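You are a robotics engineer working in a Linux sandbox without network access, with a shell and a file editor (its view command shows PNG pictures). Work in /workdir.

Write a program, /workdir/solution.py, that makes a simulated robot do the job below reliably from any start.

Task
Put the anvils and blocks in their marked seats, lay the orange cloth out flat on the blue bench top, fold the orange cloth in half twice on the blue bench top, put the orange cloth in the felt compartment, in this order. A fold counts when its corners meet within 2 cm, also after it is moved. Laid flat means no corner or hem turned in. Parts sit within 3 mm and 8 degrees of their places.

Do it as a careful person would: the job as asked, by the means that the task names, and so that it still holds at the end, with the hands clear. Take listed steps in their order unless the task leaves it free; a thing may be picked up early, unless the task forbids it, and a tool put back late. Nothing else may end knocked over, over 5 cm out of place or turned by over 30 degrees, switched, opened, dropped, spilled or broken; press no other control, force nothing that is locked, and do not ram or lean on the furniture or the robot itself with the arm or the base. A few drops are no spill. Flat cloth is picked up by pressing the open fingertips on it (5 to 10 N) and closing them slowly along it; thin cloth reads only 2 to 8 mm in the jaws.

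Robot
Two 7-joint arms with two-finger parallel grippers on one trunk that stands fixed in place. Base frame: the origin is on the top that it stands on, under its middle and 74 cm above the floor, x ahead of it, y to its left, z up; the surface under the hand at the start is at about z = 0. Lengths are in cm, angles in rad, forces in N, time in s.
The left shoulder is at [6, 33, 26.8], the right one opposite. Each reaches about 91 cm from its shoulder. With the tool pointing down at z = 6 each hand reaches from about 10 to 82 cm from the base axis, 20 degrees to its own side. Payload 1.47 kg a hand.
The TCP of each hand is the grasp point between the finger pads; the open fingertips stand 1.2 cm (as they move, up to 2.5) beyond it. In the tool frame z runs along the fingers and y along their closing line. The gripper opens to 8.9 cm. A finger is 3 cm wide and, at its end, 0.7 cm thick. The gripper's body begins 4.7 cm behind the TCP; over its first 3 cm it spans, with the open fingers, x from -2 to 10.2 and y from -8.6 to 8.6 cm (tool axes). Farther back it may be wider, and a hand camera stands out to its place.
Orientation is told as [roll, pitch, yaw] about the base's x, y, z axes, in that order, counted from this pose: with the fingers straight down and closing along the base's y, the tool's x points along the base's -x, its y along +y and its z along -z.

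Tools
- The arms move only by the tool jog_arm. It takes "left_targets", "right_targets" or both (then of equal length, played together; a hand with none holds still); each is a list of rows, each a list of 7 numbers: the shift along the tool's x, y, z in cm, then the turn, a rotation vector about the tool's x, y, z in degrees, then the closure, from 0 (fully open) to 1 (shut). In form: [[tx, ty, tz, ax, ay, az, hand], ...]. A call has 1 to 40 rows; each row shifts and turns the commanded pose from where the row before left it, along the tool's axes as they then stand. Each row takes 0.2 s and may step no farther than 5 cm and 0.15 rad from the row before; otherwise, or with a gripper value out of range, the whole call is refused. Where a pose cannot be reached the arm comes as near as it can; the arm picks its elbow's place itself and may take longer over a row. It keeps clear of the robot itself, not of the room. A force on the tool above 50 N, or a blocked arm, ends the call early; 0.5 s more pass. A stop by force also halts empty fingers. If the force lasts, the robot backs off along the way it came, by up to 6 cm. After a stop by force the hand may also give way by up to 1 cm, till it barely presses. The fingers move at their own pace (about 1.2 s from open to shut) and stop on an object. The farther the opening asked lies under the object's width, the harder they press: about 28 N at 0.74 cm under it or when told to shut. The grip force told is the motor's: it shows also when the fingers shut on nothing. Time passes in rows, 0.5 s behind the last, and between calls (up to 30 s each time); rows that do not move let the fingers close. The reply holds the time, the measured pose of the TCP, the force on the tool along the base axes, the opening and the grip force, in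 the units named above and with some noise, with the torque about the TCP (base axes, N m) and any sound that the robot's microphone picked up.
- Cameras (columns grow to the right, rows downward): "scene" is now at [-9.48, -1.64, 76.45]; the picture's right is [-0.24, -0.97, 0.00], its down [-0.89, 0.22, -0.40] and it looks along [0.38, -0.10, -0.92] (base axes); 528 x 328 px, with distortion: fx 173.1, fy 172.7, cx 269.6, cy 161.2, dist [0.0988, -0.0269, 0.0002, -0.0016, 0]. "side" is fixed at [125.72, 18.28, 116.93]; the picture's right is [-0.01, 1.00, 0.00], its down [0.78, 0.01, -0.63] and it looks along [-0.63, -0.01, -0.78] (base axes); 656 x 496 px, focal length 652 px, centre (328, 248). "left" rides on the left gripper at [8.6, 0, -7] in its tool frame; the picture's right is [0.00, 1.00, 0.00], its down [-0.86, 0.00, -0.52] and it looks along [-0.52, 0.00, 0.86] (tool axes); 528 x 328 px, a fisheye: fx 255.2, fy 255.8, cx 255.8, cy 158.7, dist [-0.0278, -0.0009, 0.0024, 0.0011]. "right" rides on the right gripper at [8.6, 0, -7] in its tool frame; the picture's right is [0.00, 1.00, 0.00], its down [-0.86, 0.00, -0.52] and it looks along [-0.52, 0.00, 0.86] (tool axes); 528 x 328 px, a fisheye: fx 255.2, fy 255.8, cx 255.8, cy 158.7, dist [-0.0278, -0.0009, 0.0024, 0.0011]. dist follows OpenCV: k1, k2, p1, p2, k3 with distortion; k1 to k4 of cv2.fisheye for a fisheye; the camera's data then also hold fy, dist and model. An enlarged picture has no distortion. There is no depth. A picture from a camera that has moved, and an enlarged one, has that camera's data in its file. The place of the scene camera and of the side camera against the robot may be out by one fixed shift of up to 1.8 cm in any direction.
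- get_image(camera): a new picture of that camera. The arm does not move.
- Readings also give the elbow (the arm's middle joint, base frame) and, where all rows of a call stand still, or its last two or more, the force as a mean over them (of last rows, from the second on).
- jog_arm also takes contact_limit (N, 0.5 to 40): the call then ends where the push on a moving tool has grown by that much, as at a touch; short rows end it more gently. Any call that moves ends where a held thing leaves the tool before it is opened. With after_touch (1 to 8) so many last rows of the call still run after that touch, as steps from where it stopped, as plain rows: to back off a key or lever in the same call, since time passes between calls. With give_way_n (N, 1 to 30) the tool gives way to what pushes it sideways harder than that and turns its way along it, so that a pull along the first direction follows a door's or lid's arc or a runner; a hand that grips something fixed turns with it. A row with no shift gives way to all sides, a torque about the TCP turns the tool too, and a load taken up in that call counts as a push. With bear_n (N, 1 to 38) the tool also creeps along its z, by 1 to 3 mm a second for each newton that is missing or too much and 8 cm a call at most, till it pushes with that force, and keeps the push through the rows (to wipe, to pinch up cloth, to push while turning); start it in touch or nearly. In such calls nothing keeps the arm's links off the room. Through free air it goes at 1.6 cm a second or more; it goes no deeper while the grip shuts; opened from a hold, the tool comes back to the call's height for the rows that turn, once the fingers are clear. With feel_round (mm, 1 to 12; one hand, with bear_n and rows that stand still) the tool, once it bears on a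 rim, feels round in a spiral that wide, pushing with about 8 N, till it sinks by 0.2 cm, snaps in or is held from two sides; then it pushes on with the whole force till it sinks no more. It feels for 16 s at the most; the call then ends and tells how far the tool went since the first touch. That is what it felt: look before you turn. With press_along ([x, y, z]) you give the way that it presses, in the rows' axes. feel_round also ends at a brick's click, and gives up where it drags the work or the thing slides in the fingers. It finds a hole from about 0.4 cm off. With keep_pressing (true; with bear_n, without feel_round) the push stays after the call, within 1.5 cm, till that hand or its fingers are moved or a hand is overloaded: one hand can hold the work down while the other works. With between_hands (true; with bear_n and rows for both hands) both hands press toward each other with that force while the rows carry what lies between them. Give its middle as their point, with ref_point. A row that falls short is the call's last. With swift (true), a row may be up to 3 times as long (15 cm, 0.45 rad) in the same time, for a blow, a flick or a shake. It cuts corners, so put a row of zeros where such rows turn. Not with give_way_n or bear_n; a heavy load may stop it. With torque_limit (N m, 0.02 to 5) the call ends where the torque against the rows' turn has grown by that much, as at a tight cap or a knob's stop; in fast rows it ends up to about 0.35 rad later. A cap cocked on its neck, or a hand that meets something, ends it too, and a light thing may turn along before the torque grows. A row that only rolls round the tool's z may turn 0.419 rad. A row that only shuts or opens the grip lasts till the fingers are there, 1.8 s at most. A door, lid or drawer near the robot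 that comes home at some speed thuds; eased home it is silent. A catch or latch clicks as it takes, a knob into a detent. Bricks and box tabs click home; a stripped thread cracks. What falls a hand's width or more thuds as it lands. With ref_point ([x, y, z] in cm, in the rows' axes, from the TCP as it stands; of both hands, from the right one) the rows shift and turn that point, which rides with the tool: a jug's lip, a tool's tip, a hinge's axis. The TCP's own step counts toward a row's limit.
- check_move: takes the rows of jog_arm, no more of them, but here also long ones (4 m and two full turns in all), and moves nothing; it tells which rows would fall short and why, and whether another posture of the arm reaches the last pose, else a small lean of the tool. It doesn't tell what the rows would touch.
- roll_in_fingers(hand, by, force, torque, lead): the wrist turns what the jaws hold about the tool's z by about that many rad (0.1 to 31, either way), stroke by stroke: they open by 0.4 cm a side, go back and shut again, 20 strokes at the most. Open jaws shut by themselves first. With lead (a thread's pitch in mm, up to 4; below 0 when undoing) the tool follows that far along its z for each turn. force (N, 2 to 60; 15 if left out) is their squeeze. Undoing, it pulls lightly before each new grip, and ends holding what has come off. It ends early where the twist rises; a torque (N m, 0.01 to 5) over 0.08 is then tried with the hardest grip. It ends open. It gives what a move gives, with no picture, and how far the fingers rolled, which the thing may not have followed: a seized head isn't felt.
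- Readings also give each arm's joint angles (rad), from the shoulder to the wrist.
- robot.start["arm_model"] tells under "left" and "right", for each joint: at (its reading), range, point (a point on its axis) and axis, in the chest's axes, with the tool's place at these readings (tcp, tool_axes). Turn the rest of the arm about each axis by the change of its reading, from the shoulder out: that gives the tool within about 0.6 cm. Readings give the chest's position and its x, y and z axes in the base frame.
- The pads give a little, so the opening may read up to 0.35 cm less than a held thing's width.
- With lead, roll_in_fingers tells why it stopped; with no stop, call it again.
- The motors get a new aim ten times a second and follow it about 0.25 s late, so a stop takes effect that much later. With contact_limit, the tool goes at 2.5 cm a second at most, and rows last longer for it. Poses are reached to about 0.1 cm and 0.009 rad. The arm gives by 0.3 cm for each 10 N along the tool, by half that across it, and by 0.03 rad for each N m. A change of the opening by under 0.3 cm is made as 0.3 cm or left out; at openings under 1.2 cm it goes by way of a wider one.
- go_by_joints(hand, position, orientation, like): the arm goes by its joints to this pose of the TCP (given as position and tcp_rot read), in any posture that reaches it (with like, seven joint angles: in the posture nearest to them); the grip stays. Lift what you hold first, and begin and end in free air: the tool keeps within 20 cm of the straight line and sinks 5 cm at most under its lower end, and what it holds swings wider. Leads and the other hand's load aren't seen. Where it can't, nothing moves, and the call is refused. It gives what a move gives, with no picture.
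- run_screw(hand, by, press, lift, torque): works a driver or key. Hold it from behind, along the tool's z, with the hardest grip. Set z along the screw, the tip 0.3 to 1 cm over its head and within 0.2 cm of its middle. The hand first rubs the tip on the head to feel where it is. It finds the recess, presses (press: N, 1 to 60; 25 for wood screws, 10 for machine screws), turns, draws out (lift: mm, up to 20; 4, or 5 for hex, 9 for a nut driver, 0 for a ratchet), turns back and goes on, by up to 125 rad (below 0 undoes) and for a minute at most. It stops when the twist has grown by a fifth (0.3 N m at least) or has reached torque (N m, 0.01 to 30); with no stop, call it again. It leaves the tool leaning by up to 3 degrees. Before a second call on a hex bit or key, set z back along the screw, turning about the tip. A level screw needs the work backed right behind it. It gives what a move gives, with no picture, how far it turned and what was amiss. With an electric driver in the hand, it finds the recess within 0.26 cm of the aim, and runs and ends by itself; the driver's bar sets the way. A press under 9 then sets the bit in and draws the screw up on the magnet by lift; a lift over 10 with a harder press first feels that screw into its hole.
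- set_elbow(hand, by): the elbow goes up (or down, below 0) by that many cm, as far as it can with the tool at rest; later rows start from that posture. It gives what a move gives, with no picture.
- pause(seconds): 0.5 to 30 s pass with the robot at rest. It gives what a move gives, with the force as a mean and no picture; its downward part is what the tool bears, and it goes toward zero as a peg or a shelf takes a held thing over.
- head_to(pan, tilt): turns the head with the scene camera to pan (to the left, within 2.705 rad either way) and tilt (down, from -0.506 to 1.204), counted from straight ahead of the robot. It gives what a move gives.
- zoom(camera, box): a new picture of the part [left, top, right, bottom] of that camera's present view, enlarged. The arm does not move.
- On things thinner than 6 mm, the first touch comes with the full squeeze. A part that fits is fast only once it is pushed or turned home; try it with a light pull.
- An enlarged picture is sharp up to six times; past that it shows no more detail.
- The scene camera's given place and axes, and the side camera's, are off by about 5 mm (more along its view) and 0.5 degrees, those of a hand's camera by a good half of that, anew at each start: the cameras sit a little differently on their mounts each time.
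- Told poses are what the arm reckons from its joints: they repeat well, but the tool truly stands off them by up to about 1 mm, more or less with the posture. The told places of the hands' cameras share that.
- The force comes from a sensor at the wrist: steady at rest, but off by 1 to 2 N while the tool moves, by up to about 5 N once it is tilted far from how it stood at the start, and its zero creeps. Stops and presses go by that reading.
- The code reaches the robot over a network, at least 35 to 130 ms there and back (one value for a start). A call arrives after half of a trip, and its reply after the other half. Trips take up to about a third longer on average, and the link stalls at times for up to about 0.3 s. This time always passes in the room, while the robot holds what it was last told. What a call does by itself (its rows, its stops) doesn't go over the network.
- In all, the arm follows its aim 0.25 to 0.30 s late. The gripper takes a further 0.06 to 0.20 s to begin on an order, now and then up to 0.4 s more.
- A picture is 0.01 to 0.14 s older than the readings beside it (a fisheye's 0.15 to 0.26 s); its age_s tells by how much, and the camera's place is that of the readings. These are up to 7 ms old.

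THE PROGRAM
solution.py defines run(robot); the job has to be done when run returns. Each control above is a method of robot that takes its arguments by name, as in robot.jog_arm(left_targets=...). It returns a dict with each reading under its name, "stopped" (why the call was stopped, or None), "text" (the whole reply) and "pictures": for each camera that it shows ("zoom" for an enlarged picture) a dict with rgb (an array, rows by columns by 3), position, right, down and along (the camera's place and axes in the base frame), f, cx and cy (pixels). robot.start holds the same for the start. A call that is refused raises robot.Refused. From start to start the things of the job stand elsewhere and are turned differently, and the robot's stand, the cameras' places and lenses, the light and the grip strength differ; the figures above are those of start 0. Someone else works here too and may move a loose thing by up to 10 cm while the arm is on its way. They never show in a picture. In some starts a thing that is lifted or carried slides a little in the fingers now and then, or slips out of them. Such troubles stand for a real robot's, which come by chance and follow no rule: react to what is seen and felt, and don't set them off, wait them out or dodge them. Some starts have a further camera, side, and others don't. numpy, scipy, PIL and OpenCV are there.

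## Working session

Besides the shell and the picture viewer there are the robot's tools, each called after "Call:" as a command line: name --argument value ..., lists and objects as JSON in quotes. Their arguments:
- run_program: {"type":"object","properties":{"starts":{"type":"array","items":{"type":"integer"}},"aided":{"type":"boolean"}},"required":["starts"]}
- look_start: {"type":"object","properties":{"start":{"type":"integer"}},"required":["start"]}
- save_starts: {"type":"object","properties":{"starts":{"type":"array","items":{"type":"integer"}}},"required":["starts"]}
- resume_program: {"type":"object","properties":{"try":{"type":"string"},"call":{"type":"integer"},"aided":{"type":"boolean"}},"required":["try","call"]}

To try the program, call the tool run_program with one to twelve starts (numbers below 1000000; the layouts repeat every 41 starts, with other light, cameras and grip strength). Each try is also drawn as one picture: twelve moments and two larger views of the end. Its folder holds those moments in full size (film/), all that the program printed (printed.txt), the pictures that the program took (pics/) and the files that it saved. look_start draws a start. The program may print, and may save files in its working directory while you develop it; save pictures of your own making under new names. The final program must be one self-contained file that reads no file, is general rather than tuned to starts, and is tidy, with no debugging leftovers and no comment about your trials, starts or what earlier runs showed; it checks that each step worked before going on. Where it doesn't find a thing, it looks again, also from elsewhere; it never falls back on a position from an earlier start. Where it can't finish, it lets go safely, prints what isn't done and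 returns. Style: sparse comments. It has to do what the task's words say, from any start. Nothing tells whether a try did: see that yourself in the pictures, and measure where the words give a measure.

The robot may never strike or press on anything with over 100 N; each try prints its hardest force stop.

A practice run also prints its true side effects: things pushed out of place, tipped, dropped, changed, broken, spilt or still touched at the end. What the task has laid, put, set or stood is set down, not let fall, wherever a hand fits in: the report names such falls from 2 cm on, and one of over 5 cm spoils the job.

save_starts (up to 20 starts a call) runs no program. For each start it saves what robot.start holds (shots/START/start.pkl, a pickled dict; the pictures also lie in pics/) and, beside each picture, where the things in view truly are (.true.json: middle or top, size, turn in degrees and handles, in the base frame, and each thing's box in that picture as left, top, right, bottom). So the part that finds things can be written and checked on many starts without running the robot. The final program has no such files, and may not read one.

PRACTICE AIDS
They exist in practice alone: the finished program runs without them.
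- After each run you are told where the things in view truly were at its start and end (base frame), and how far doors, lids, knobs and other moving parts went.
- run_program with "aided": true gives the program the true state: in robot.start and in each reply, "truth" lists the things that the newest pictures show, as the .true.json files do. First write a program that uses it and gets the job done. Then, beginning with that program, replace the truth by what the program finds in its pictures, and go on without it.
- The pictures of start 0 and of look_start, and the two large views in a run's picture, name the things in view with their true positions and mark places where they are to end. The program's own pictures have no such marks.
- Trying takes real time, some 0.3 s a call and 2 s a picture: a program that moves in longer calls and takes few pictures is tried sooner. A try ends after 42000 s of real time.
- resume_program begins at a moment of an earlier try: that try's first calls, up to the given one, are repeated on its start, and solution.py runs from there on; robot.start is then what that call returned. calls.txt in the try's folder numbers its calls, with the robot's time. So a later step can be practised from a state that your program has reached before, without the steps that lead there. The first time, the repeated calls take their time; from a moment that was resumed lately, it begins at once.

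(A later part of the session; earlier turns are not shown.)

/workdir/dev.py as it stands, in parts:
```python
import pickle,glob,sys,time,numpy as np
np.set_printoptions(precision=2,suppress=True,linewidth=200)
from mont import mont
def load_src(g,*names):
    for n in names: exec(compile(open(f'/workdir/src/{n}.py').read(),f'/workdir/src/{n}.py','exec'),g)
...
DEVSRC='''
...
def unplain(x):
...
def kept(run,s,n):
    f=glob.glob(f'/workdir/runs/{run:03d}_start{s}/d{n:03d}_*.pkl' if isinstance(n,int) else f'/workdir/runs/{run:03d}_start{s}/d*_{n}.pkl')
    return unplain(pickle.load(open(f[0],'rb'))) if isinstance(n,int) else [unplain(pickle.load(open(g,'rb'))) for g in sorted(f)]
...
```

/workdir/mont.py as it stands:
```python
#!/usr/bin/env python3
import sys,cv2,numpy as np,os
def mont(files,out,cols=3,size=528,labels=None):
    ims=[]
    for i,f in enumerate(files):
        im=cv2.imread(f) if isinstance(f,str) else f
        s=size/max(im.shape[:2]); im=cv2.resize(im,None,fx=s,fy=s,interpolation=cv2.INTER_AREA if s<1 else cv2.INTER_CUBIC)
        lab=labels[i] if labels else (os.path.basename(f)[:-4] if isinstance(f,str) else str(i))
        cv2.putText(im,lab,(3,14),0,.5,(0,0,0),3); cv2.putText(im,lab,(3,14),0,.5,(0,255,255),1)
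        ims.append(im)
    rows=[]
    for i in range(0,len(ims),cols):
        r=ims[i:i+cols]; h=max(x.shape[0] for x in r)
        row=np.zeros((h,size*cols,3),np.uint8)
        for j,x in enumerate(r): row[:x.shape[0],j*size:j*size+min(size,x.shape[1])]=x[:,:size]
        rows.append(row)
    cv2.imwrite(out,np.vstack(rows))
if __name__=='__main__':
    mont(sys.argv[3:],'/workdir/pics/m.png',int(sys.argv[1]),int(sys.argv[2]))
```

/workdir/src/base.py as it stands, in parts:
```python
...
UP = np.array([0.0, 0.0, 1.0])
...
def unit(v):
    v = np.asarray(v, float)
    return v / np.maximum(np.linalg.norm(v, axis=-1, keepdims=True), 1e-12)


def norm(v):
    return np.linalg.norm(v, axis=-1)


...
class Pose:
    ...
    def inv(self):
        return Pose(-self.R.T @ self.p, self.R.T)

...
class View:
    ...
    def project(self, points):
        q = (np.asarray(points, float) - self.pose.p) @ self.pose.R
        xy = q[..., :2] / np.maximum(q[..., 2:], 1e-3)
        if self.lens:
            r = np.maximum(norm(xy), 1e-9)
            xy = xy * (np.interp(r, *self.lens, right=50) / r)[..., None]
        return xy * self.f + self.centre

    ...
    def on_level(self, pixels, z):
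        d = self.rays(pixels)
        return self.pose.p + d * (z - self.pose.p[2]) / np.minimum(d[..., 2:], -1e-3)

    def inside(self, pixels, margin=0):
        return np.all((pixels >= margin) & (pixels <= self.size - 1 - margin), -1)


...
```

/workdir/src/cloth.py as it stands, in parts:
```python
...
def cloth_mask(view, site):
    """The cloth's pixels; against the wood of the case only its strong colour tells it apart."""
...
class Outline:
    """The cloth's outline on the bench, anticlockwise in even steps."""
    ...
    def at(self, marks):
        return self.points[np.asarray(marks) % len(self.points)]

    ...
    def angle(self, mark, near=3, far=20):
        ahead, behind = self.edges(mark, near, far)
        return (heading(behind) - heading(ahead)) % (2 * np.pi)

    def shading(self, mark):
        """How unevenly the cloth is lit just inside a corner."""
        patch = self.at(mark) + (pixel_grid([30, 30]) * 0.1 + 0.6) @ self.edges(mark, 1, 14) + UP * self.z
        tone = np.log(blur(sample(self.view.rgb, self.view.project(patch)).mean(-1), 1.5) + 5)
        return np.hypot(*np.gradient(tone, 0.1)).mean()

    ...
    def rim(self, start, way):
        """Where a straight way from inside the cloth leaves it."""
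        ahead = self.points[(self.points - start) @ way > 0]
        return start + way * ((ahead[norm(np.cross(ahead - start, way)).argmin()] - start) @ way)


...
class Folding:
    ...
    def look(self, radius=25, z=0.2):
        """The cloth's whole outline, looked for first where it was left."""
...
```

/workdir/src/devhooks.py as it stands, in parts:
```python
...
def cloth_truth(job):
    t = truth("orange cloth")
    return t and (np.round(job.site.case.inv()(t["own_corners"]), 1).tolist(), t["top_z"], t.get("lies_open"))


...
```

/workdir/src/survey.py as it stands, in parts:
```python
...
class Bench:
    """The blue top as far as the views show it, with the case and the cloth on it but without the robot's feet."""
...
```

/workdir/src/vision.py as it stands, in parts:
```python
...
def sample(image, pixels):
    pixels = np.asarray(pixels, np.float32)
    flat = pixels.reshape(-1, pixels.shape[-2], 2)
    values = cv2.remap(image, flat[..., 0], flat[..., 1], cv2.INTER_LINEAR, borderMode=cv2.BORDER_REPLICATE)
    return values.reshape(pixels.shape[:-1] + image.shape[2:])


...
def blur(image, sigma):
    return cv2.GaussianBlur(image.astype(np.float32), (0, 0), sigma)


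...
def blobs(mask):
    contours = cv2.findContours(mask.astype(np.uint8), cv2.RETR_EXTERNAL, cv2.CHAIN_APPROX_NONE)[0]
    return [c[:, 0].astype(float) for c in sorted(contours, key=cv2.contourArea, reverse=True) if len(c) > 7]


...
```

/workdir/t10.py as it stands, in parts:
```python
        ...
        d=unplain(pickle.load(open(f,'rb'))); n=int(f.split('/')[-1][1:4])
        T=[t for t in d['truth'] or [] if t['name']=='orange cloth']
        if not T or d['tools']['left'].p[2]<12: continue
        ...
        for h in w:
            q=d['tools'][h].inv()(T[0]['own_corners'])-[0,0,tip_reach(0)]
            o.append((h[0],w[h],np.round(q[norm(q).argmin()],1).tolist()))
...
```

View /workdir/pics/m.png

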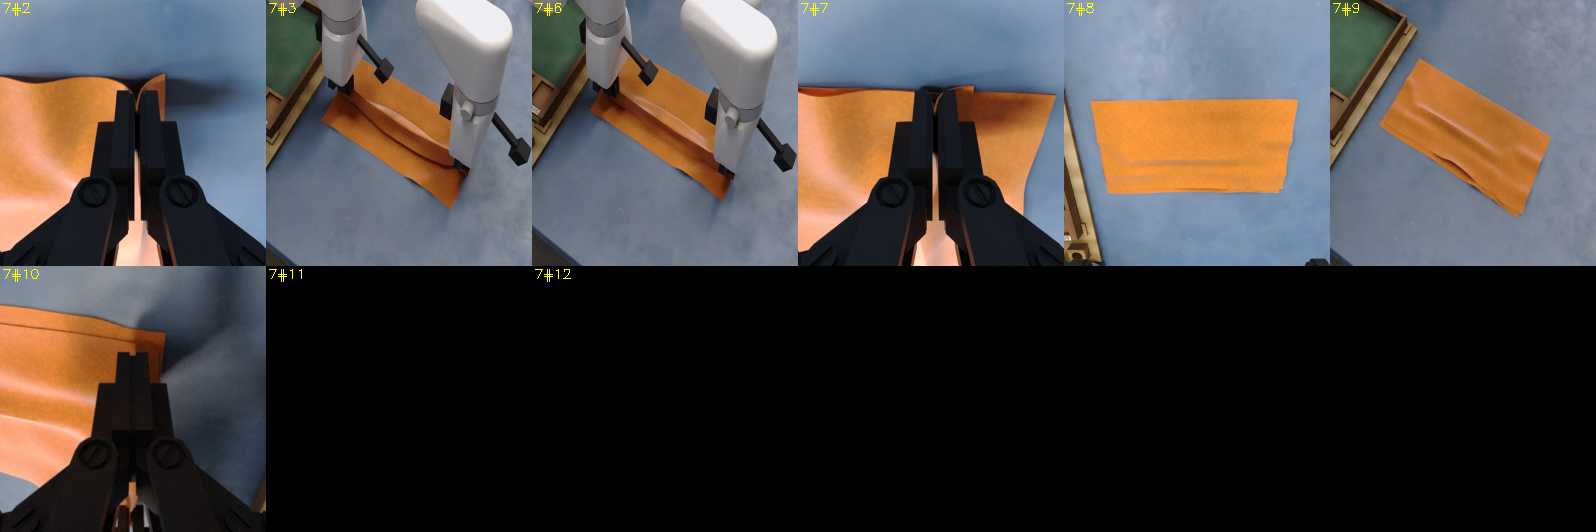

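```bash
cd /workdir
grep -h -B3 "did not stay" runs/010_start*/log.txt | grep -v look | cut -c1-150 | head -40; grep -c "pinched" runs/010_start*/log.txt | tr '\n' ' '; grep -c "did not stay" runs/010_start*/log.txt | tr '\n' ' '; ls runs/00[89]_*/d*look.pkl runs/010*/d*look.pkl | wc -l; python - <<'E'
import pickle,glob
for r in ('008','009'):
    f=sorted(glob.glob(f'/workdir/runs/{r}_*/d*look.pkl'))
    print(len(f), pickle.load(open(f[0],'rb')).keys())
E
```

```text
[114 484] gripped: vee anvil 3.36 3.40 [-0.6  0.   0.3]
[116 492] jog: {'right': ([ 36.31, -14.53,  10.21])} stopped in row 7 (right hand): the held thing left the tool; the commanded pose is now the 
[117 497] jog: {'right': ([ 36.31, -14.54,  14.19])}  
[117 497] TROUBLE: the vee anvil did not stay in the fingers
--
[346 2241] jog: {'left': ([21.52, 24.2 ,  3.64])}  
[346 2241] pinched: {'left': 0.07}
[350 2289] jog: {'left': ([40.64, 12.81, 40.44])} stopped in row 19 (left hand): the held thing left the tool; the commanded pose is now the 
[350 2289] TROUBLE: the cloth did not stay in the fingers
--
[61 449] jog: {'left': ([52.45, 11.06,  3.51])}  
[61 449] pinched: {'left': 0.16}
[68 511] jog: {'left': ([54.91,  5.5 , 42.85])} stopped in row 30 (left hand): the held thing left the tool; the commanded pose is now the 
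[68 511] TROUBLE: the cloth did not stay in the fingers
--
[70 615] pinched: {'left': 0.15}
[75 654] jog: {'left': ([40.  , 19.58, 33.08])} stopped in row 19 (left hand): the held thing left the tool; the commanded pose is now the 
[78 665] jog: {'left': ([50.75, 25.36,  3.99])}  
[78 665] TROUBLE: the cloth did not stay in the fingers
--
[320 3635] jog: {'left': ([41.58, 44.23,  3.56])}  
[320 3635] pinched: {'left': 0.08}
[323 3675] jog: {'left': ([49.47, 21.63, 40.56])} stopped in row 14 (left hand): the held thing left the tool; the commanded pose is now the 
[323 3675] TROUBLE: the cloth did not stay in the fingers
--
[202 833] gripped: steel block 4.41 4.40 [-0.5  0.2  0.7]
[204 842] jog: {'right': ([ 28.49, -30.74,  10.72])} stopped in row 6 (right hand): the held thing left the tool; the commanded pose is now the 
[206 848] jog: {'right': ([ 28.46, -30.71,  14.75])}  
[206 848] TROUBLE: the steel block did not stay in the fingers
--
[260 1062] gripped: steel block 4.41 4.40 [-0.7 -0.3  0.3]
[262 1071] jog: {'left': ([ 28.39, -30.92,  11.31])} stopped in row 7 (left hand): the held thing left the tool; the commanded pose is now the  
[264 1078] jog: {'left': ([ 28.35, -30.91,  15.38])}  
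[264 1078] TROUBLE: the steel block did not stay in the fingers
--
[507 2967] tightened: True 26.92 {'left': (([-0.8, -1. ,  0.8]), 0.0), 'right': (([-0.3,  0.1,  0.2]), 0.19)}
[512 3020] jog: {'left': ([46.25, 41.06,  4.06]), 'right': ([27.22, 22.06,  3.97])}  
[513 3031] jog: {'left': ([46.23, 41.  ,  3.93]), 'right': ([27.19, 22.04,  3.96])}  
[513 3031] TROUBLE: the cloth did not stay in the fingers
--
runs/010_start0/log.txt:8 runs/010_start10/log.txt:6 runs/010_start12/log.txt:7 runs/010_start14/log.txt:13 runs/010_start16/log.txt:11 runs/010_start2/log.txt:7 runs/010_start3/log.txt:7 runs/010_start4/log.txt:5 runs/010_start5/log.txt:14 runs/010_start6/log.txt:12 runs/010_start7/log.txt:11 runs/010_start9/log.txt:11 runs/010_start0/log.txt:2 runs/010_start10/log.txt:0 runs/010_start12/log.txt:0 runs/010_start14/log.txt:1 runs/010_start16/log.txt:2 runs/010_start2/log.txt:3 runs/010_start3/log.txt:1 runs/010_start4/log.txt:1 runs/010_start5/log.txt:0 runs/010_start6/log.txt:1 runs/010_start7/log.txt:0 runs/010_start9/log.txt:0 247
83 dict_keys(['view', 'outline', 'case', 'truth', 'tools'])Traceback (most recent call last):
  File "<stdin>", line 4, in <module>
IndexError: list index out of range
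```

```bash
cd /workdir; cat > t11.py <<'E'
"""collect outlines from looks"""
from dev import *
load_src(globals(),'base','shapes','vision','survey','parts','cloth'); exec(DEVSRC)
class FS:
    def __init__(s,case):
        s.case=case; s.bench=s
    def depth(s,p):
        q=s.case.inv()(p); return np.where((abs(q[...,0]-15)<110)&(abs(q[...,1]-9)<90),1,-99)
def looks(runs):
    for r in runs:
        for f in sorted(glob.glob(f'/workdir/runs/{r:03d}_start*/d*_look.pkl')):
            d=unplain(pickle.load(open(f,'rb'))); v=d['view']; z=d.get('z',.2)
            T=[t for t in d['truth'] or [] if t['name']=='orange cloth']
            b=blobs(cloth_mask(v,FS(d['case'])))
            if not T or not b: continue
            o=Outline(v,b[0],z)
            if o.area<100 or v.inside(v.project(o.points),4).mean()<.995: continue
            o.true=np.array(T[0]['own_corners']); o.seen=v.on_level(v.project(o.true),z)*[1,1,0]; o.name=f.split('runs/')[1].replace('_start','.').replace('/d','#')[:-9]; o.case=d['case']; o.open=T[0].get('lies_open')
            yield o
def straight(o,m,sense,tol=0.7):
    p=o.at(m+sense*np.arange(4,140))
    for n in range(12,136,2):
        q=p[:n]-p[0]
        if np.abs(np.cross(q,unit(q[-1]))[:,2]).max()>tol: break
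    return norm(p[n-2]-o.at(m))
def rimtone(o,m,depths,lo=4,hi=24):
    idx=np.r_[m-hi:m-lo,m+lo:m+hi]; p=o.at(idx); n=np.cross(UP,unit(o.at(idx+2)-o.at(idx-2)))
    P=p[None]+n[None]*np.array(depths)[:,None,None]+UP*o.z
    return np.log(blur(sample(o.view.rgb,o.view.project(P)).mean(-1),0.01)+5)
if __name__=='__main__':
    X=[];Y=[];N=[]
    for o in looks([8,10]):
        for m in o.marks:
            t=ndimage.uniform_filter1d(rimtone(o,m,[-3,-2.7,-.7,-.5,.3,.5,1.2,1.5]),5,1)
            halo=(t[0]+t[1]-t[2]-t[3])/2; rim=np.abs(t[4]+t[5]-t[6]-t[7])/2
            s=sorted([straight(o,m,1),straight(o,m,-1)])
            X.append([o.angle(m,0,5),o.angle(m,2,12),o.angle(m,3,20),o.angle(m,8,36),o.shading(m),halo.mean(),max(halo[:20].mean(),halo[20:].mean()),rim.mean(),*s]); Y.append(norm(o.seen-o.at(m)).min()); N.append(o.name)
    X=np.array(X);Y=np.array(Y); pickle.dump((X,Y,N),open('/tmp/marks.pkl','wb'))
    for nm,sel in (('true',Y<1),('near',(Y>=1)&(Y<3)),('far',Y>=3),('far90',(Y>=3)&(abs(X[:,2]-1.57)<.35))):
        print(nm,sel.sum()); print(np.round(np.percentile(X[sel],[10,30,50,70,90],0),3))
E
sed -i 's/precision=2/precision=3/' dev.py; time python t11.py
```

```text
true 421
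[[ 1.613  1.183  1.056  0.639  0.033 -0.005  0.007  0.011  3.384  5.649]
 [ 1.785  1.505  1.444  1.238  0.051  0.019  0.035  0.02   4.538  7.061]
 [ 1.876  1.575  1.611  1.574  0.079  0.039  0.059  0.032  5.713 10.749]
 [ 1.979  1.72   1.774  1.751  0.133  0.066  0.094  0.057  9.562 20.217]
 [ 2.185  2.02   2.275  2.266  0.257  0.119  0.163  0.104 23.229 29.209]]
near 268
[[ 1.485  1.017  0.806  0.58   0.044 -0.011  0.028  0.02   3.368  5.529]
 [ 1.911  1.538  1.509  1.4    0.065  0.035  0.063  0.041  4.572  7.916]
 [ 2.175  1.951  1.988  1.778  0.085  0.061  0.091  0.055  5.231 10.247]
 [ 2.398  2.342  2.217  1.935  0.146  0.086  0.113  0.076  6.614 16.003]
 [ 2.597  2.466  2.681  2.407  0.302  0.15   0.206  0.159 11.818 23.465]]
far 1148
[[ 1.907  1.643  1.652  1.245  0.043  0.007  0.04   0.017  3.441  6.124]
 [ 2.238  2.098  2.093  1.735  0.069  0.046  0.069  0.037  4.669  8.549]
 [ 2.457  2.414  2.444  2.116  0.11   0.07   0.099  0.061  5.848 11.787]
 [ 2.675  2.683  2.767  2.503  0.172  0.106  0.143  0.097  7.042 16.956]
 [ 2.834  2.883  3.069  3.038  0.279  0.165  0.259  0.166 10.256 23.02 ]]
far90 210
[[ 1.707  1.419  1.419  0.936  0.05  -0.004  0.033  0.025  3.871  6.385]
 [ 1.885  1.605  1.568  1.333  0.075  0.049  0.069  0.046  4.563  9.14 ]
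 [ 2.068  1.714  1.699  1.53   0.132  0.071  0.103  0.07   6.222 13.819]
 [ 2.228  1.867  1.824  1.696  0.2    0.108  0.166  0.111  7.797 17.881]
 [ 2.47   2.076  1.897  1.993  0.315  0.204  0.322  0.164 13.352 28.345]]
real	0m45.046s
user	0m43.305s
sys	0m1.705s
```

```bash
cd /workdir; cat > t12.py <<'E'
import pickle,numpy as np
from scipy.optimize import minimize
np.set_printoptions(precision=2,suppress=True,linewidth=200)
X,Y,N=pickle.load(open('/tmp/marks.pkl','rb')); N=np.array(N); y=(Y<1.3)*1.
F=dict(tip=np.maximum(X[:,0]-1.85,0),a12=abs(X[:,1]-1.57),a20=abs(X[:,2]-1.57),a36=abs(X[:,3]-1.57),b12=np.maximum(X[:,1]-1.57,0),b20=np.maximum(X[:,2]-1.57,0),sh=X[:,4],halo=X[:,5],hmax=X[:,6],rim=X[:,7],s0=np.log(X[:,8]),s1=np.log(X[:,9]))
def ev(s):
    top=[(s[N==n].max(),Y[N==n][s[N==n].argmax()]) for n in np.unique(N)]; top=np.array(top)
    return np.mean(top[:,1]<1.3).round(3),np.mean(top[:,1]<3).round(3)
print('old',ev(1/(1+((X[:,2]-np.pi/2)/.45)**2+((X[:,0]-1.65)/.35)**2+(X[:,4]/.12)**2)))
for names in (list(F),['tip','a12','sh'],['tip','a12','halo'],['tip','b12','halo','s0'],['tip','b12','a12','hmax','s0','sh'],['tip','b12','hmax','s0'],['tip','b12','s0','sh']):
    A=np.c_[np.ones(len(y)),np.array([F[k] for k in names]).T]
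    r=minimize(lambda w:np.mean(np.logaddexp(0,A@w)-y*(A@w)),np.zeros(A.shape[1]))
    p=1/(1+np.exp(-A@r.x))
    print(names,r.x,round(r.fun,3),ev(p),[(int((p>t).sum()),y[p>t].mean().round(2)) for t in (.5,.7,.85)])
E
python t12.py | sed 's/np.float64//g'
```

```text
old ((0.642), (0.737))
['tip', 'a12', 'a20', 'a36', 'b12', 'b20', 'sh', 'halo', 'hmax', 'rim', 's0', 's1'] [  1.37  -3.01  -0.89   1.02   0.29  -0.35  -1.68   1.8    3.55  -5.1  -10.31   0.63  -0.52] 0.366 ((0.749), (0.856)) [(483, (0.71)), (235, (0.9)), (9, (0.78))]
['tip', 'a12', 'sh'] [ 1.23 -3.84 -1.52 -2.63] 0.399 ((0.691), (0.778)) [(490, (0.68)), (126, (0.81)), (0, (nan))]
['tip', 'a12', 'halo'] [ 0.97 -3.81 -1.52 -1.59] 0.403 ((0.704), (0.802)) [(480, (0.67)), (77, (0.79)), (1, (1.0))]
['tip', 'b12', 'halo', 's0'] [-0.07 -2.9  -1.85 -1.46  0.43] 0.396 ((0.687), (0.802)) [(467, (0.67)), (134, (0.83)), (2, (0.5))]
['tip', 'b12', 'a12', 'hmax', 's0', 'sh'] [ 0.67 -2.96 -1.69 -0.24 -2.81  0.26 -1.18] 0.387 ((0.724), (0.835)) [(502, (0.67)), (158, (0.84)), (0, (nan))]
['tip', 'b12', 'hmax', 's0'] [ 0.36 -2.94 -1.87 -3.22  0.34] 0.388 ((0.7), (0.827)) [(498, (0.67)), (162, (0.83)), (0, (nan))]
['tip', 'b12', 's0', 'sh'] [ 0.34 -2.9  -1.89  0.32 -2.19] 0.394 ((0.687), (0.79)) [(473, (0.65)), (147, (0.86)), (0, (nan))]/workdir/t12.py:14: RuntimeWarning: Mean of empty slice.
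  print(names,r.x,round(r.fun,3),ev(p),[(int((p>t).sum()),y[p>t].mean().round(2)) for t in (.5,.7,.85)])
numpy/_core/_methods.py:144: RuntimeWarning: invalid value encountered in scalar divide
  ret = ret.dtype.type(ret / rcount)
```

```bash
cd /workdir; sed -n 1,62p src/survey.py; grep -n "def in_sight" -A5 src/*.py | cut -d- -f3-; grep -n "^def sample" -A8 src/*.py | cut -d- -f3-;  grep -n "^def box_round" -A8 src/*.py | cut -d- -f3-; grep -n "^def blobs" -A6 src/*.py | cut -d- -f3-; grep -n "^class Plan" -A16 src/*.py | cut -d- -f3-; grep -n "ROBOT_FEET =\|^FELT" src/shapes.py; grep ' jog:' runs/013_start7/log.txt | tail -3 | cut -c1-300
```

```text
class Plan:
    """A square grid over the bench, as seen from above."""

    def __init__(self, middle, half, cell):
        self.corner, self.cell = np.asarray(middle[:2], float) - half, cell
        xy = self.corner + pixel_grid([int(2 * half / cell) + 1] * 2) * cell
        self.points = np.dstack([xy, np.zeros(xy.shape[:2])])

    def cells(self, points):
        return (np.asarray(points)[..., :2] - self.corner) / self.cell

    def places(self, cells):
        return np.insert(self.corner + np.asarray(cells, float) * self.cell, 2, 0, -1)

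    def paint(self, view, image, z=0.0):
        """The image laid on the level z, and which cells it covers."""
        points = self.points + UP * z
        seen = in_sight(view, points)
        return sample(image.astype(np.float32), view.project(points)) * seen, seen


def clearance(mask, cell):
    """How far each cell lies inside the mask; negative outside it."""
    return np.float32(ndimage.distance_transform_edt(mask) - ndimage.distance_transform_edt(~mask)) * cell


def is_orange(rgb):
    hue, saturation, value = colours(rgb)
    return ((hue < 42) | (hue > 345)) & (saturation > 0.3) & (value > 0.06)


class Bench:
    """The blue top as far as the views show it, with the case and the cloth on it but without the robot's feet."""

    def __init__(self, views, case):
        self.plan = plan = Plan(case.p, 85, 0.5)
        top, seen = 0, 0
        for view in views:
            hue, saturation, _ = colours(view.rgb)
            blue = (hue > 185) & (hue < 245) & (saturation > 0.11)
            painted, covered = plan.paint(view, blue | (is_orange(view.rgb) & (saturation > 0.45)))
            weight = (view.f[0] / norm(plan.points - view.pose.p)) ** 2
            top, seen = top + painted * weight, seen + covered * weight
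        board = BOARD.placed(case).distance(plan.points) < 2.5
        pieces = ndimage.label(ndimage.binary_opening((top > 0.5 * seen) | board, iterations=2))[0]
        top = pieces == np.bincount(pieces[board]).argmax()
        self.map = clearance(clearance(top, plan.cell) > -4, plan.cell) - 4

    def depth(self, points):
        return sample(self.map, self.plan.cells(points))


def part_evidence(view, case, bench):
    """The pixels that are grey, black or yellow, unlike the bench, the wood and the felt."""
    hue, saturation, value = colours(view.rgb)
    red, green, blue = np.moveaxis(blur(view.rgb, 0.8) + 6, -1, 0)
    warmth = (red - blue) / (red + blue)
    pixels = pixel_grid(view.size)
    on_top = case.inv()(view.on_level(pixels, CASE_TOP))
    label = (np.abs(on_top[..., 1] - LABELS[0, 1]) < 0.65) & (np.abs(on_top[..., 0]) < 10.2)
src/vision.py:41:def in_sight(view, points, margin=2):
    return view.inside(view.project(points), margin) & ~hidden(view.fingers, view.pose.p, points, 0.25)


def match_edges(view, points, tangents, reach):
    """Search across each model edge for the picture's edge: found or not, where, and the edge's normal."""
src/vision.py:6:def sample(image, pixels):
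    pixels = np.asarray(pixels, np.float32)
    flat = pixels.reshape(-1, pixels.shape[-2], 2)
    values = cv2.remap(image, flat[..., 0], flat[..., 1], cv2.INTER_LINEAR, borderMode=cv2.BORDER_REPLICATE)
    return values.reshape(pixels.shape[:-1] + image.shape[2:])


def pixel_grid(size):
    return np.stack(np.meshgrid(np.arange(size[0]), np.arange(size[1])), -1).astype(float)
src/vision.py:35:def box_round(points):
    """Middle, long and short side, and direction of the long side of the least rectangle round level points."""
    middle, sides, angle = cv2.minAreaRect(np.float32(points[:, :2]))
    return at_height(middle, 0), max(sides), min(sides), level(np.radians(angle + (90 if sides[1] > sides[0] else 0)))


def in_sight(view, points, margin=2):
    return view.inside(view.project(points), margin) & ~hidden(view.fingers, view.pose.p, points, 0.25)

src/vision.py:26:def blobs(mask):
    contours = cv2.findContours(mask.astype(np.uint8), cv2.RETR_EXTERNAL, cv2.CHAIN_APPROX_NONE)[0]
    return [c[:, 0].astype(float) for c in sorted(contours, key=cv2.contourArea, reverse=True) if len(c) > 7]


def area(points):
    return cv2.contourArea(np.float32(points[:, :2]))
src/survey.py:3:class Plan:
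    """A square grid over the bench, as seen from above."""

    def __init__(self, middle, half, cell):
        self.corner, self.cell = np.asarray(middle[:2], float) - half, cell
        xy = self.corner + pixel_grid([int(2 * half / cell) + 1] * 2) * cell
        self.points = np.dstack([xy, np.zeros(xy.shape[:2])])

    def cells(self, points):
        return (np.asarray(points)[..., :2] - self.corner) / self.cell

    def places(self, cells):
        return np.insert(self.corner + np.asarray(cells, float) * self.cell, 2, 0, -1)

    def paint(self, view, image, z=0.0):
        """The image laid on the level z, and which cells it covers."""
        points = self.points + UP * z
127:FELT = np.array([0.0, 2.8, 1.8])
128:FELT_HALF = np.array([10.2, 10.0])
144:ROBOT_FEET = [Solid([radius, radius, 13], [x, y, 13], True) for x, y, radius in ((0, 0, 7.5), (6, 33, 7), (6, -33, 7))]
[168 544] jog: {'left': ([35.68, 17.77,  3.51]), 'right': ([44.1 ,  9.24,  3.59])}  
[172 623] jog: {'left': ([36.32, 28.82, 33.47]), 'right': ([34.16, 16.71, 33.32])}  
[176 674] jog: {'left': ([51.5 , 31.97,  3.88]), 'right': ([49.62, 19.79,  4.12])}  
```

```bash
cd /workdir; sed -n '/^class Seating/,$p' src/parts.py
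```

```text
class Seating:
    """Puts the anvils and the blocks in their seats."""

    def __init__(self, site):
        self.site, self.rig = site, site.rig
        self.parts, self.seated, self.doubted, self.failed = {}, {}, {}, []
        self.take_in(site.measure("right", site.views_of_parts))

    def take_in(self, views):
        site, self.views = self.site, views
        site.views += views[::2]
        site.bench = Bench(site.views, site.case)
        seated = {name: site.case @ pose for name, pose in self.seated.items()}
        self.parts = find_parts(views, site.case, site.bench, list(SHAPES), seated)
        debug("found", self, views)

    def search(self, name, last_seen):
        spots = [self.site.case([u, v, 2]) for u, v in ((1, -12), (20, -14), (-14, -12), (5, 8))]
        for middle in ([] if last_seen is None else [at_height(last_seen + spots[0], 4) / 2]) + spots:
            views = self.site.views_of_parts(middle=middle)
            self.site.refit("right", views)
            self.take_in(views)
            if name in self.parts:
                return
        raise Trouble(f"the {name} was not found")

    def obstacles(self, name):
        others = [s for other, pose in self.parts.items() if other != name for s in SHAPES[other].placed(pose)]
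        return CASE.placed(self.site.case) + others

    def note_if_seated(self, name, pose, case):
        local = case.inv() @ pose
        turned = 0 if SHAPES[name] is FLAT_ANVIL else wrap(2 * heading(local.R[:, 0])) / 2
        debug("seat error", name, local.p - SEATS[name], np.degrees([tilt_of(local.R), turned]))
        if norm(local.p - SEATS[name]) < 0.26 and max(tilt_of(local.R), abs(turned)) < np.radians(5):
            self.seated[name] = local
        return name in self.seated

    def at_rest(self, name, pose):
        """The measured pose, set right by what the part stands in or on."""
        shape, case = SHAPES[name], self.site.case
        upright = turn(UP * heading(pose.R[:, 0]))
        for stand in STANDS:
            place = case(stand.pose([0, 0, stand.half[2] - shoulder_height(name)]))
            if shape is not BLOCK and norm(pose.p - place) < 0.6 and tilt_of(pose.R) < 0.2:
                return Pose(place, upright)
        if shape is BLOCK and tilt_of(pose.R) < 0.08:
            pose = Pose(pose.p, upright)
        rises = [z for z in np.arange(-0.2, 0.45, 0.04) if gap(CASE.placed(case), pose(shape.points) + UP * z) > 0.01]
        return pose.shifted(UP * rises[0]) if rises and rises[0] > -0.2 else pose

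    def free_felt(self, name):
        spots = self.site.case(FELT + np.array([[0, 0, 0], [5, 0, 0], [-5, 0, 0], [0, 5, 0]]))
        return max(spots, key=lambda spot: min([7] + [norm(p.p - spot) for n, p in self.parts.items() if n != name]))

    def goals(self, name):
        """Lists of poses to take the part to, best first: its seat, else the felt, to be gripped anew there."""
        shape, case = SHAPES[name], self.site.case
        ways = {FLAT_ANVIL: 6, VEE_ANVIL: 2, BLOCK: 1}[shape]
        yield [case @ Pose(SEATS[name], spin) for spin in spins(ways, 2 * np.pi)]
        for tilt in (0, 90) if shape is BLOCK else (0, 68, 90):
            if tilt == 0 or np.radians(tilt + 10) < tilt_of(self.parts[name].R):
                R = turn([0, np.radians(tilt), 0])
                yield [Pose(self.free_felt(name) - UP * (shape.points @ R[2]).min(), spin @ R) for spin in spins(8, 2 * np.pi)]

    def options(self, name, goals):
        rig, holds, options = self.rig, [], []
        for grasp, width, cover in grasps(name):
            pick = self.parts[name] @ grasp
            if max(pick.R[2, 2], (goals[0].R @ grasp.R)[2, 2]) < -0.47 and abs(pick.R[2, 1]) < 0.6:
                repeats = sum(norm(pick.p - f.p) < 2 and np.trace(pick.R.T @ f.R) > 2.7 for f in self.failed)
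                cost = awkwardness(pick.R) + 1.6 * awkwardness(goals[0].R @ grasp.R) - 1.5 * cover + repeats
                holds.append((cost, grasp, pick, width))
        for cost, grasp, pick, width in sorted(holds, key=lambda hold: hold[0])[:1000]:
            for goal, hand in product(goals, HANDS):
                place = goal @ grasp
                twists = [rig.wrist_turn(hand, pose) for pose in (pick, place)]
                spans = [norm((pose([0, 0, -25]) - rig.shoulder[hand])[:2]) for pose in (pick, place)]
                if max(map(abs, twists)) < 2.75 and 13 < min(spans) and max(spans) < 72:
                    strain = (0.04 * abs(twists[0] - twists[1]) + 0.2 * sum(max(abs(t) - 2.2, 0) for t in twists)
                              + 0.05 * sum(max(24 - s, s - 64, 0) for s in spans) + 0.5 * (hand == "left"))
                    options.append((cost + strain, hand, pick, place, width, goal))
        return sorted(options, key=lambda option: option[0])

    def plan(self, name):
        """The easiest free way to take the part on: hand, tool pose, width, opening and the part's goal."""
        rig, obstacles, skins, rooms = self.rig, self.obstacles(name) + ROBOT_FEET, {}, {}

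        def room(pose, width, rise=0.0):
            if width not in skins:
                skins[width] = gripper_points(width)
            if (pose, width, rise) not in rooms:
                rooms[pose, width, rise] = gap(obstacles, withdrawn(pose, rise)(skins[width]))
            return rooms[pose, width, rise]

        for goals in self.goals(name):
            options, beyond = self.options(name, goals), []
            for spare, margin in ((2.0, 0.13), (1.2, 0.1), (0.7, 0.03)):
                for cost, hand, pick, place, width, goal in options:
                    if spare > 1 and cost > options[0][0] + 1.6 / spare:
                        break
                    if any(room(pick, width + w, z) < margin for w, z in ((0, 0), (spare + 0.3, 0), (spare / 2, 0), (spare, 1.5))):
                        continue
                    if any(room(place, width + w, z) < m for w, z, m in ((0, 0, 0.03), (1.1, 0, 0.03), (1.1, 0.5, 0.25))):
                        continue
                    if any(h == hand and np.trace(a.T @ pick.R) + np.trace(b.T @ place.R) > 5.75 for h, a, b in beyond):
                        continue
                    rig.park(OTHER[hand])
                    if rig.reaches(hand, rig.route(hand, pick) + [pick.shifted(UP * 7), place.shifted(UP * 4), place]):
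                        debug("plan", name, hand, cost, options[0][0], spare, len(options), np.degrees(np.pi - np.array([tilt_of(pick.R), tilt_of(place.R)])), width, self.site.case.inv()(goal.p))
                        return hand, pick, width, width + spare, goal
                    beyond.append((hand, pick.R, place.R))
        raise Trouble(f"there is no free way to grip the {name}")

    def confirm(self, name, hand):
        """Look at the part from close by; it may have been moved since it was found."""
        shape, pose, screens = SHAPES[name], self.parts[name], self.obstacles(name)
        view = self.rig.close_up(hand, pose.p, 4.5)
        seen, agreement = fit_pose([view], shape, pose, screens)
        debug("confirm", name, view, pose, seen, agreement)
        again = name in self.doubted and norm(self.doubted[name] - pose.p) < 0.4
        if agreement < (0.2 if again else 0.4) or norm(np.cross(seen.p - pose.p, unit(pose.p - view.pose.p))) > 0.5:
            self.doubted[name] = pose.p
            raise Trouble(f"the {name} is no longer where it was")
        return self.at_rest(name, fit_pose([view] + self.views, shape, pose, screens, slack=[0.01] + [0.1] * len(self.views))[0])

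    def pick_up(self, name, hand, pick, width, opening):
        """Grip the part; gives its pose in the tool's frame."""
        rig = self.rig
        rig.travel(hand, withdrawn(pick, 5.5), FULL_OPEN - 1)
        pose = self.confirm(name, hand)
        pick = pick.shifted(pose.p - self.parts[name].p)
        self.failed.append(pick)
        rig.move({hand: withdrawn(pick, 4.5)}, opening, rest=2)
        rig.move({hand: pick}, step=0.45, contact_limit=6)
        if norm(rig.pose(hand).p - pick.p) > 0.35:
            raise Trouble(f"the fingers did not get round the {name}")
        rig.grip(hand, width - 1.0, rows=6, rest=2)
        debug("gripped", name, rig.width(hand), width, rig.force(hand))
        if abs(rig.width(hand) - width + 0.15) > 0.4:
            raise Trouble(f"the {name} is not properly in the fingers")
        held = rig.pose(hand).inv() @ pose
        squeezed = (pick.inv() @ self.parts[name]).R[1] if SHAPES[name] is BLOCK else unit(held.R[1] * [1, 1, 0])
        return Pose(held.p * [1, 0, 1], turn(np.cross(held.R @ squeezed, [0, 1, 0])) @ held.R)

    def carry(self, name, hand, held, goal):
        rig, obstacles = self.rig, self.obstacles(name)
        width, here, there = rig.width(hand), rig.pose(hand), goal @ held.inv()
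        points = np.vstack([gripper_points(width), held(SHAPES[name].points)])
        for height in np.arange(max(here.p[2] + 2.8, there.p[2]), 25, 0.5):
            route = [Pose(at_height(end.p, height), end.R) for end in (here, here, there, there)]
            if all(gap(obstacles, pose(points)) > 1.2 for leg in rig.path(hand, route, 1.5, 0.15)[1:] for pose in leg):
                break
        arrived = rig.move({hand: [here.shifted(UP * z) for z in (0.3, 0.9, 1.8)] + route + [there]}, step=2.5, swing=0.11, rest=2)
        if not arrived or rig.width(hand) < width - 0.45:
            raise Trouble(f"the {name} did not stay in the fingers")

    def look_at_seat(self, name, hand, pose):
        """A close picture of the part at its seat, and the case's pose as that picture shows it."""
        view = self.rig.close_up(hand, pose.p, 7.5)
        screens = self.obstacles(name)[len(CASE.solids):] + SHAPES[name].placed(pose)
        case, agreement = fit_pose([view], SEAT_ROW, self.site.case, screens, freedom=np.eye(6)[[0, 1, 2, 5]])
        debug("seat row", name, view, self.site.case, case, agreement)
        return view, case if agreement > 0.55 else None

    def aim(self, name, hand, held, goal):
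        """See how the part sits in the fingers; gives that and the goal, both as the camera has them."""
        shape, tool = SHAPES[name], self.rig.pose(hand)
        pose = tool @ held
        view, case = self.look_at_seat(name, hand, pose)
        if case is None:
            return held, None
        axes = [tool.R[:, 1]] + [pose.R[:, 2]] * (shape is VEE_ANVIL)
        freedom = np.vstack([np.eye(6)[:3], *[np.pad(axis, (3, 0)) for axis in axes]])
        seen, agreement = fit_pose([view], shape, pose, freedom=freedom)
        if agreement < SURE:
            guesses = [Pose(pose.p - UP * drop + tool.R[:, 0] * aside, turn(axes[0] * swing) @ pose.R)
                       for drop in (0, 0.5, 1.0) for aside in (-0.4, 0, 0.4) for swing in (-0.2, 0, 0.2)]
            seen, agreement = max((fit_pose([view], shape, g, freedom=freedom) for g in guesses), key=lambda fit: fit[1])
        debug("in hand", name, view, pose, seen, agreement)
        if agreement < 0.35:
            return held, goal
        return tool.inv() @ seen, case @ self.site.case.inv() @ goal

    def lower(self, hand, target):
        """Straight down until the part bears; gives how far above the target the tool has stopped."""
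        here = self.rig.pose(hand)
        self.rig.move({hand: Pose(at_height(here.p, target.p[2] - 0.25), here.R)}, step=0.25, contact_limit=10)
        debug("lowered", self.rig.pose(hand).p - target.p, self.rig.force(hand), self.rig.width(hand))
        return self.rig.pose(hand).p[2] - target.p[2]

    def ease_in(self, hand, radius):
        """Small circles under a light push, so that the seat's chamfer guides the part in."""
        here = self.rig.pose(hand)
        circles = [here.shifted(level(4 * np.pi * s) * radius - UP * 0.4 * min(2 * s, 1)) for s in np.arange(1, 17) / 16]
        self.rig.move({hand: circles + [here.shifted(-UP * 0.4)]}, rest=2)
        debug("eased", self.rig.pose(hand).p - here.p, self.rig.force(hand))

    def insert(self, name, hand, held, goal):
        rig = self.rig
        depth = shoulder_height(name) - SHAPES[name].foot
        self.carry(name, hand, held, goal.shifted(UP * (depth + 0.9)))
        for attempt in range(3):
            held, seat = self.aim(name, hand, held, goal)
            if seat is None:
                break
            target = seat @ held.inv()
            above = target.shifted(UP * (depth + 0.4))
            correction = norm((above.p - rig.pose(hand).p)[:2]) + 4 * norm(rotvec(above.R.T @ rig.pose(hand).R))
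            rig.move({hand: above}, step=0.5, swing=0.05, rest=3)
            if correction > 0.7 and attempt == 0:
                continue
            left = self.lower(hand, target)
            for radius in (0.14, 0.24):
                if left > 0.3:
                    self.ease_in(hand, radius)
                    left = self.lower(hand, target)
            if not self.holds(hand):
                raise Trouble(f"the {name} did not stay in the fingers")
            if left < 0.45 * depth:
                return
            rig.move({hand: rig.pose(hand).shifted(UP * (depth + 0.8 - left))}, step=0.5, rest=2)
        self.set_down(name, hand, held, Pose(self.free_felt(name) - UP * SHAPES[name].foot, goal.R))
        self.let_go(hand)
        raise Trouble(f"the {name} did not go into its seat")

    def set_down(self, name, hand, held, goal):
        self.carry(name, hand, held, goal.shifted(UP * 1.2))
        self.lower(hand, goal @ held.inv())

    def holds(self, hand):
        return self.rig.width(hand) > self.rig.opening[hand] + 0.4

    def let_go(self, hand):
        rig = self.rig
        if self.holds(hand):
            rig.grip(hand, rig.width(hand) + 1.2, rows=6, rest=2)
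        rig.move({hand: [withdrawn(rig.pose(hand), z) for z in (0.3, 1.0, 4.0)]}, step=1.5, rest=2)

    def transfer(self, name):
        rig = self.rig
        self.parts[name] = self.at_rest(name, self.parts[name])
        hand, pick, width, opening, goal = self.plan(name)
        final = norm(goal.p - self.site.case(SEATS[name])) < 1
        try:
            held = self.pick_up(name, hand, pick, width, opening)
            (self.insert if final else self.set_down)(name, hand, held, goal)
        except Trouble:
            if self.holds(hand):
                rig.move({hand: Pose(at_height(rig.pose(hand).p, 2), rig.pose(hand).R)}, step=0.4, contact_limit=5)
            raise
        finally:
            self.let_go(hand)
        self.failed.pop()
        self.parts[name] = goal
        if final:
            rig.grip(hand, FULL_OPEN - 1)
            self.check_seat(name, hand, goal)

    def check_seat(self, name, hand, goal):
        """One picture tells little about distance, so a small miss along the line of sight is let pass."""
        view, case = self.look_at_seat(name, hand, goal)
        if case:
            goal = case @ self.site.case.inv() @ goal
            seen, agreement = fit_pose([view], SHAPES[name], goal, self.obstacles(name))
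            debug("seated", name, view, goal, seen, agreement)
            sight = unit(goal.p - view.pose.p)
            if agreement > SURE:
                self.note_if_seated(name, seen.shifted(sight * np.clip((goal.p - seen.p) @ sight, -0.4, 0.4)), case)

    def run(self):
        tries, last_seen = dict.fromkeys(SHAPES, 0), {}
        while len(self.seated) < len(SHAPES):
            name = min((n for n in SHAPES if n not in self.seated), key=lambda n: tries[n] // 3)
            if tries[name] >= 9:
                raise Trouble("not seated: " + ", ".join(n for n in SHAPES if n not in self.seated))
            tries[name] += 1
            try:
                if name not in self.parts:
                    self.search(name, last_seen.get(name))
                if not self.note_if_seated(name, self.parts[name], self.site.case):
                    self.transfer(name)
            except Trouble as trouble:
                print(trouble)
                debug("TROUBLE", str(trouble))
            if name in self.parts and name not in self.seated:
                last_seen[name] = self.parts.pop(name).p


def withdrawn(tool, distance):
    """The tool raised in the plane of its pads."""
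    return tool.shifted(unit(UP - tool.R[:, 1] * tool.R[2, 1]) * distance)
```

```bash
cd /workdir; cat > t13.py <<'E'
from dev import *
load_src(globals(),'base','shapes','vision','survey'); exec(DEVSRC)
for r,s in [(10,0),(10,2),(10,3),(10,4),(7,12),(7,22),(7,9),(7,15)]:
    d=kept(r,s,'found')[0]; b=Bench(d['views'][::2],d['case'])
    print(s,-22-b.depth(d['case']([[u,-22,0] for u in range(-25,45,5)])).round(1))
E
python t13.py
```

```text
0 [-26.8 -27.  -26.8 -26.8 -26.8 -26.8 -26.8 -26.8 -26.7 -26.9 -26.7 -26.  -21.3 -19.6]
2 [-26.7 -27.1 -26.7 -26.7 -26.7 -26.8 -26.5 -26.8 -26.8 -26.8 -26.8 -25.8 -21.  -18.8]
3 [-26.8 -26.9 -26.8 -26.8 -26.8 -26.2 -26.  -26.8 -26.8 -26.8 -26.7 -25.9 -21.  -18.7]
4 [-26.9 -26.9 -26.9 -26.8 -26.8 -26.4 -26.7 -26.7 -26.7 -26.6 -27.  -26.3 -21.7 -19.8]
12 [-27.  -27.1 -27.1 -27.1 -27.1 -27.1 -27.1 -26.8 -26.8 -26.9 -26.8 -26.2 -21.4 -18.8]
22 [-26.8 -26.9 -26.8 -26.8 -26.8 -26.8 -26.8 -26.8 -26.7 -26.7 -26.7 -25.1 -20.2 -17.5]
9 [-26.8 -27.  -26.8 -26.8 -26.8 -26.8 -26.7 -26.7 -26.8 -26.7 -27.  -25.8 -21.2 -19.6]
15 [-26.7 -26.9 -26.7 -26.7 -26.8 -26.8 -26.8 -26.8 -26.8 -26.8 -26.8 -26.3 -21.5 -19.4]
```

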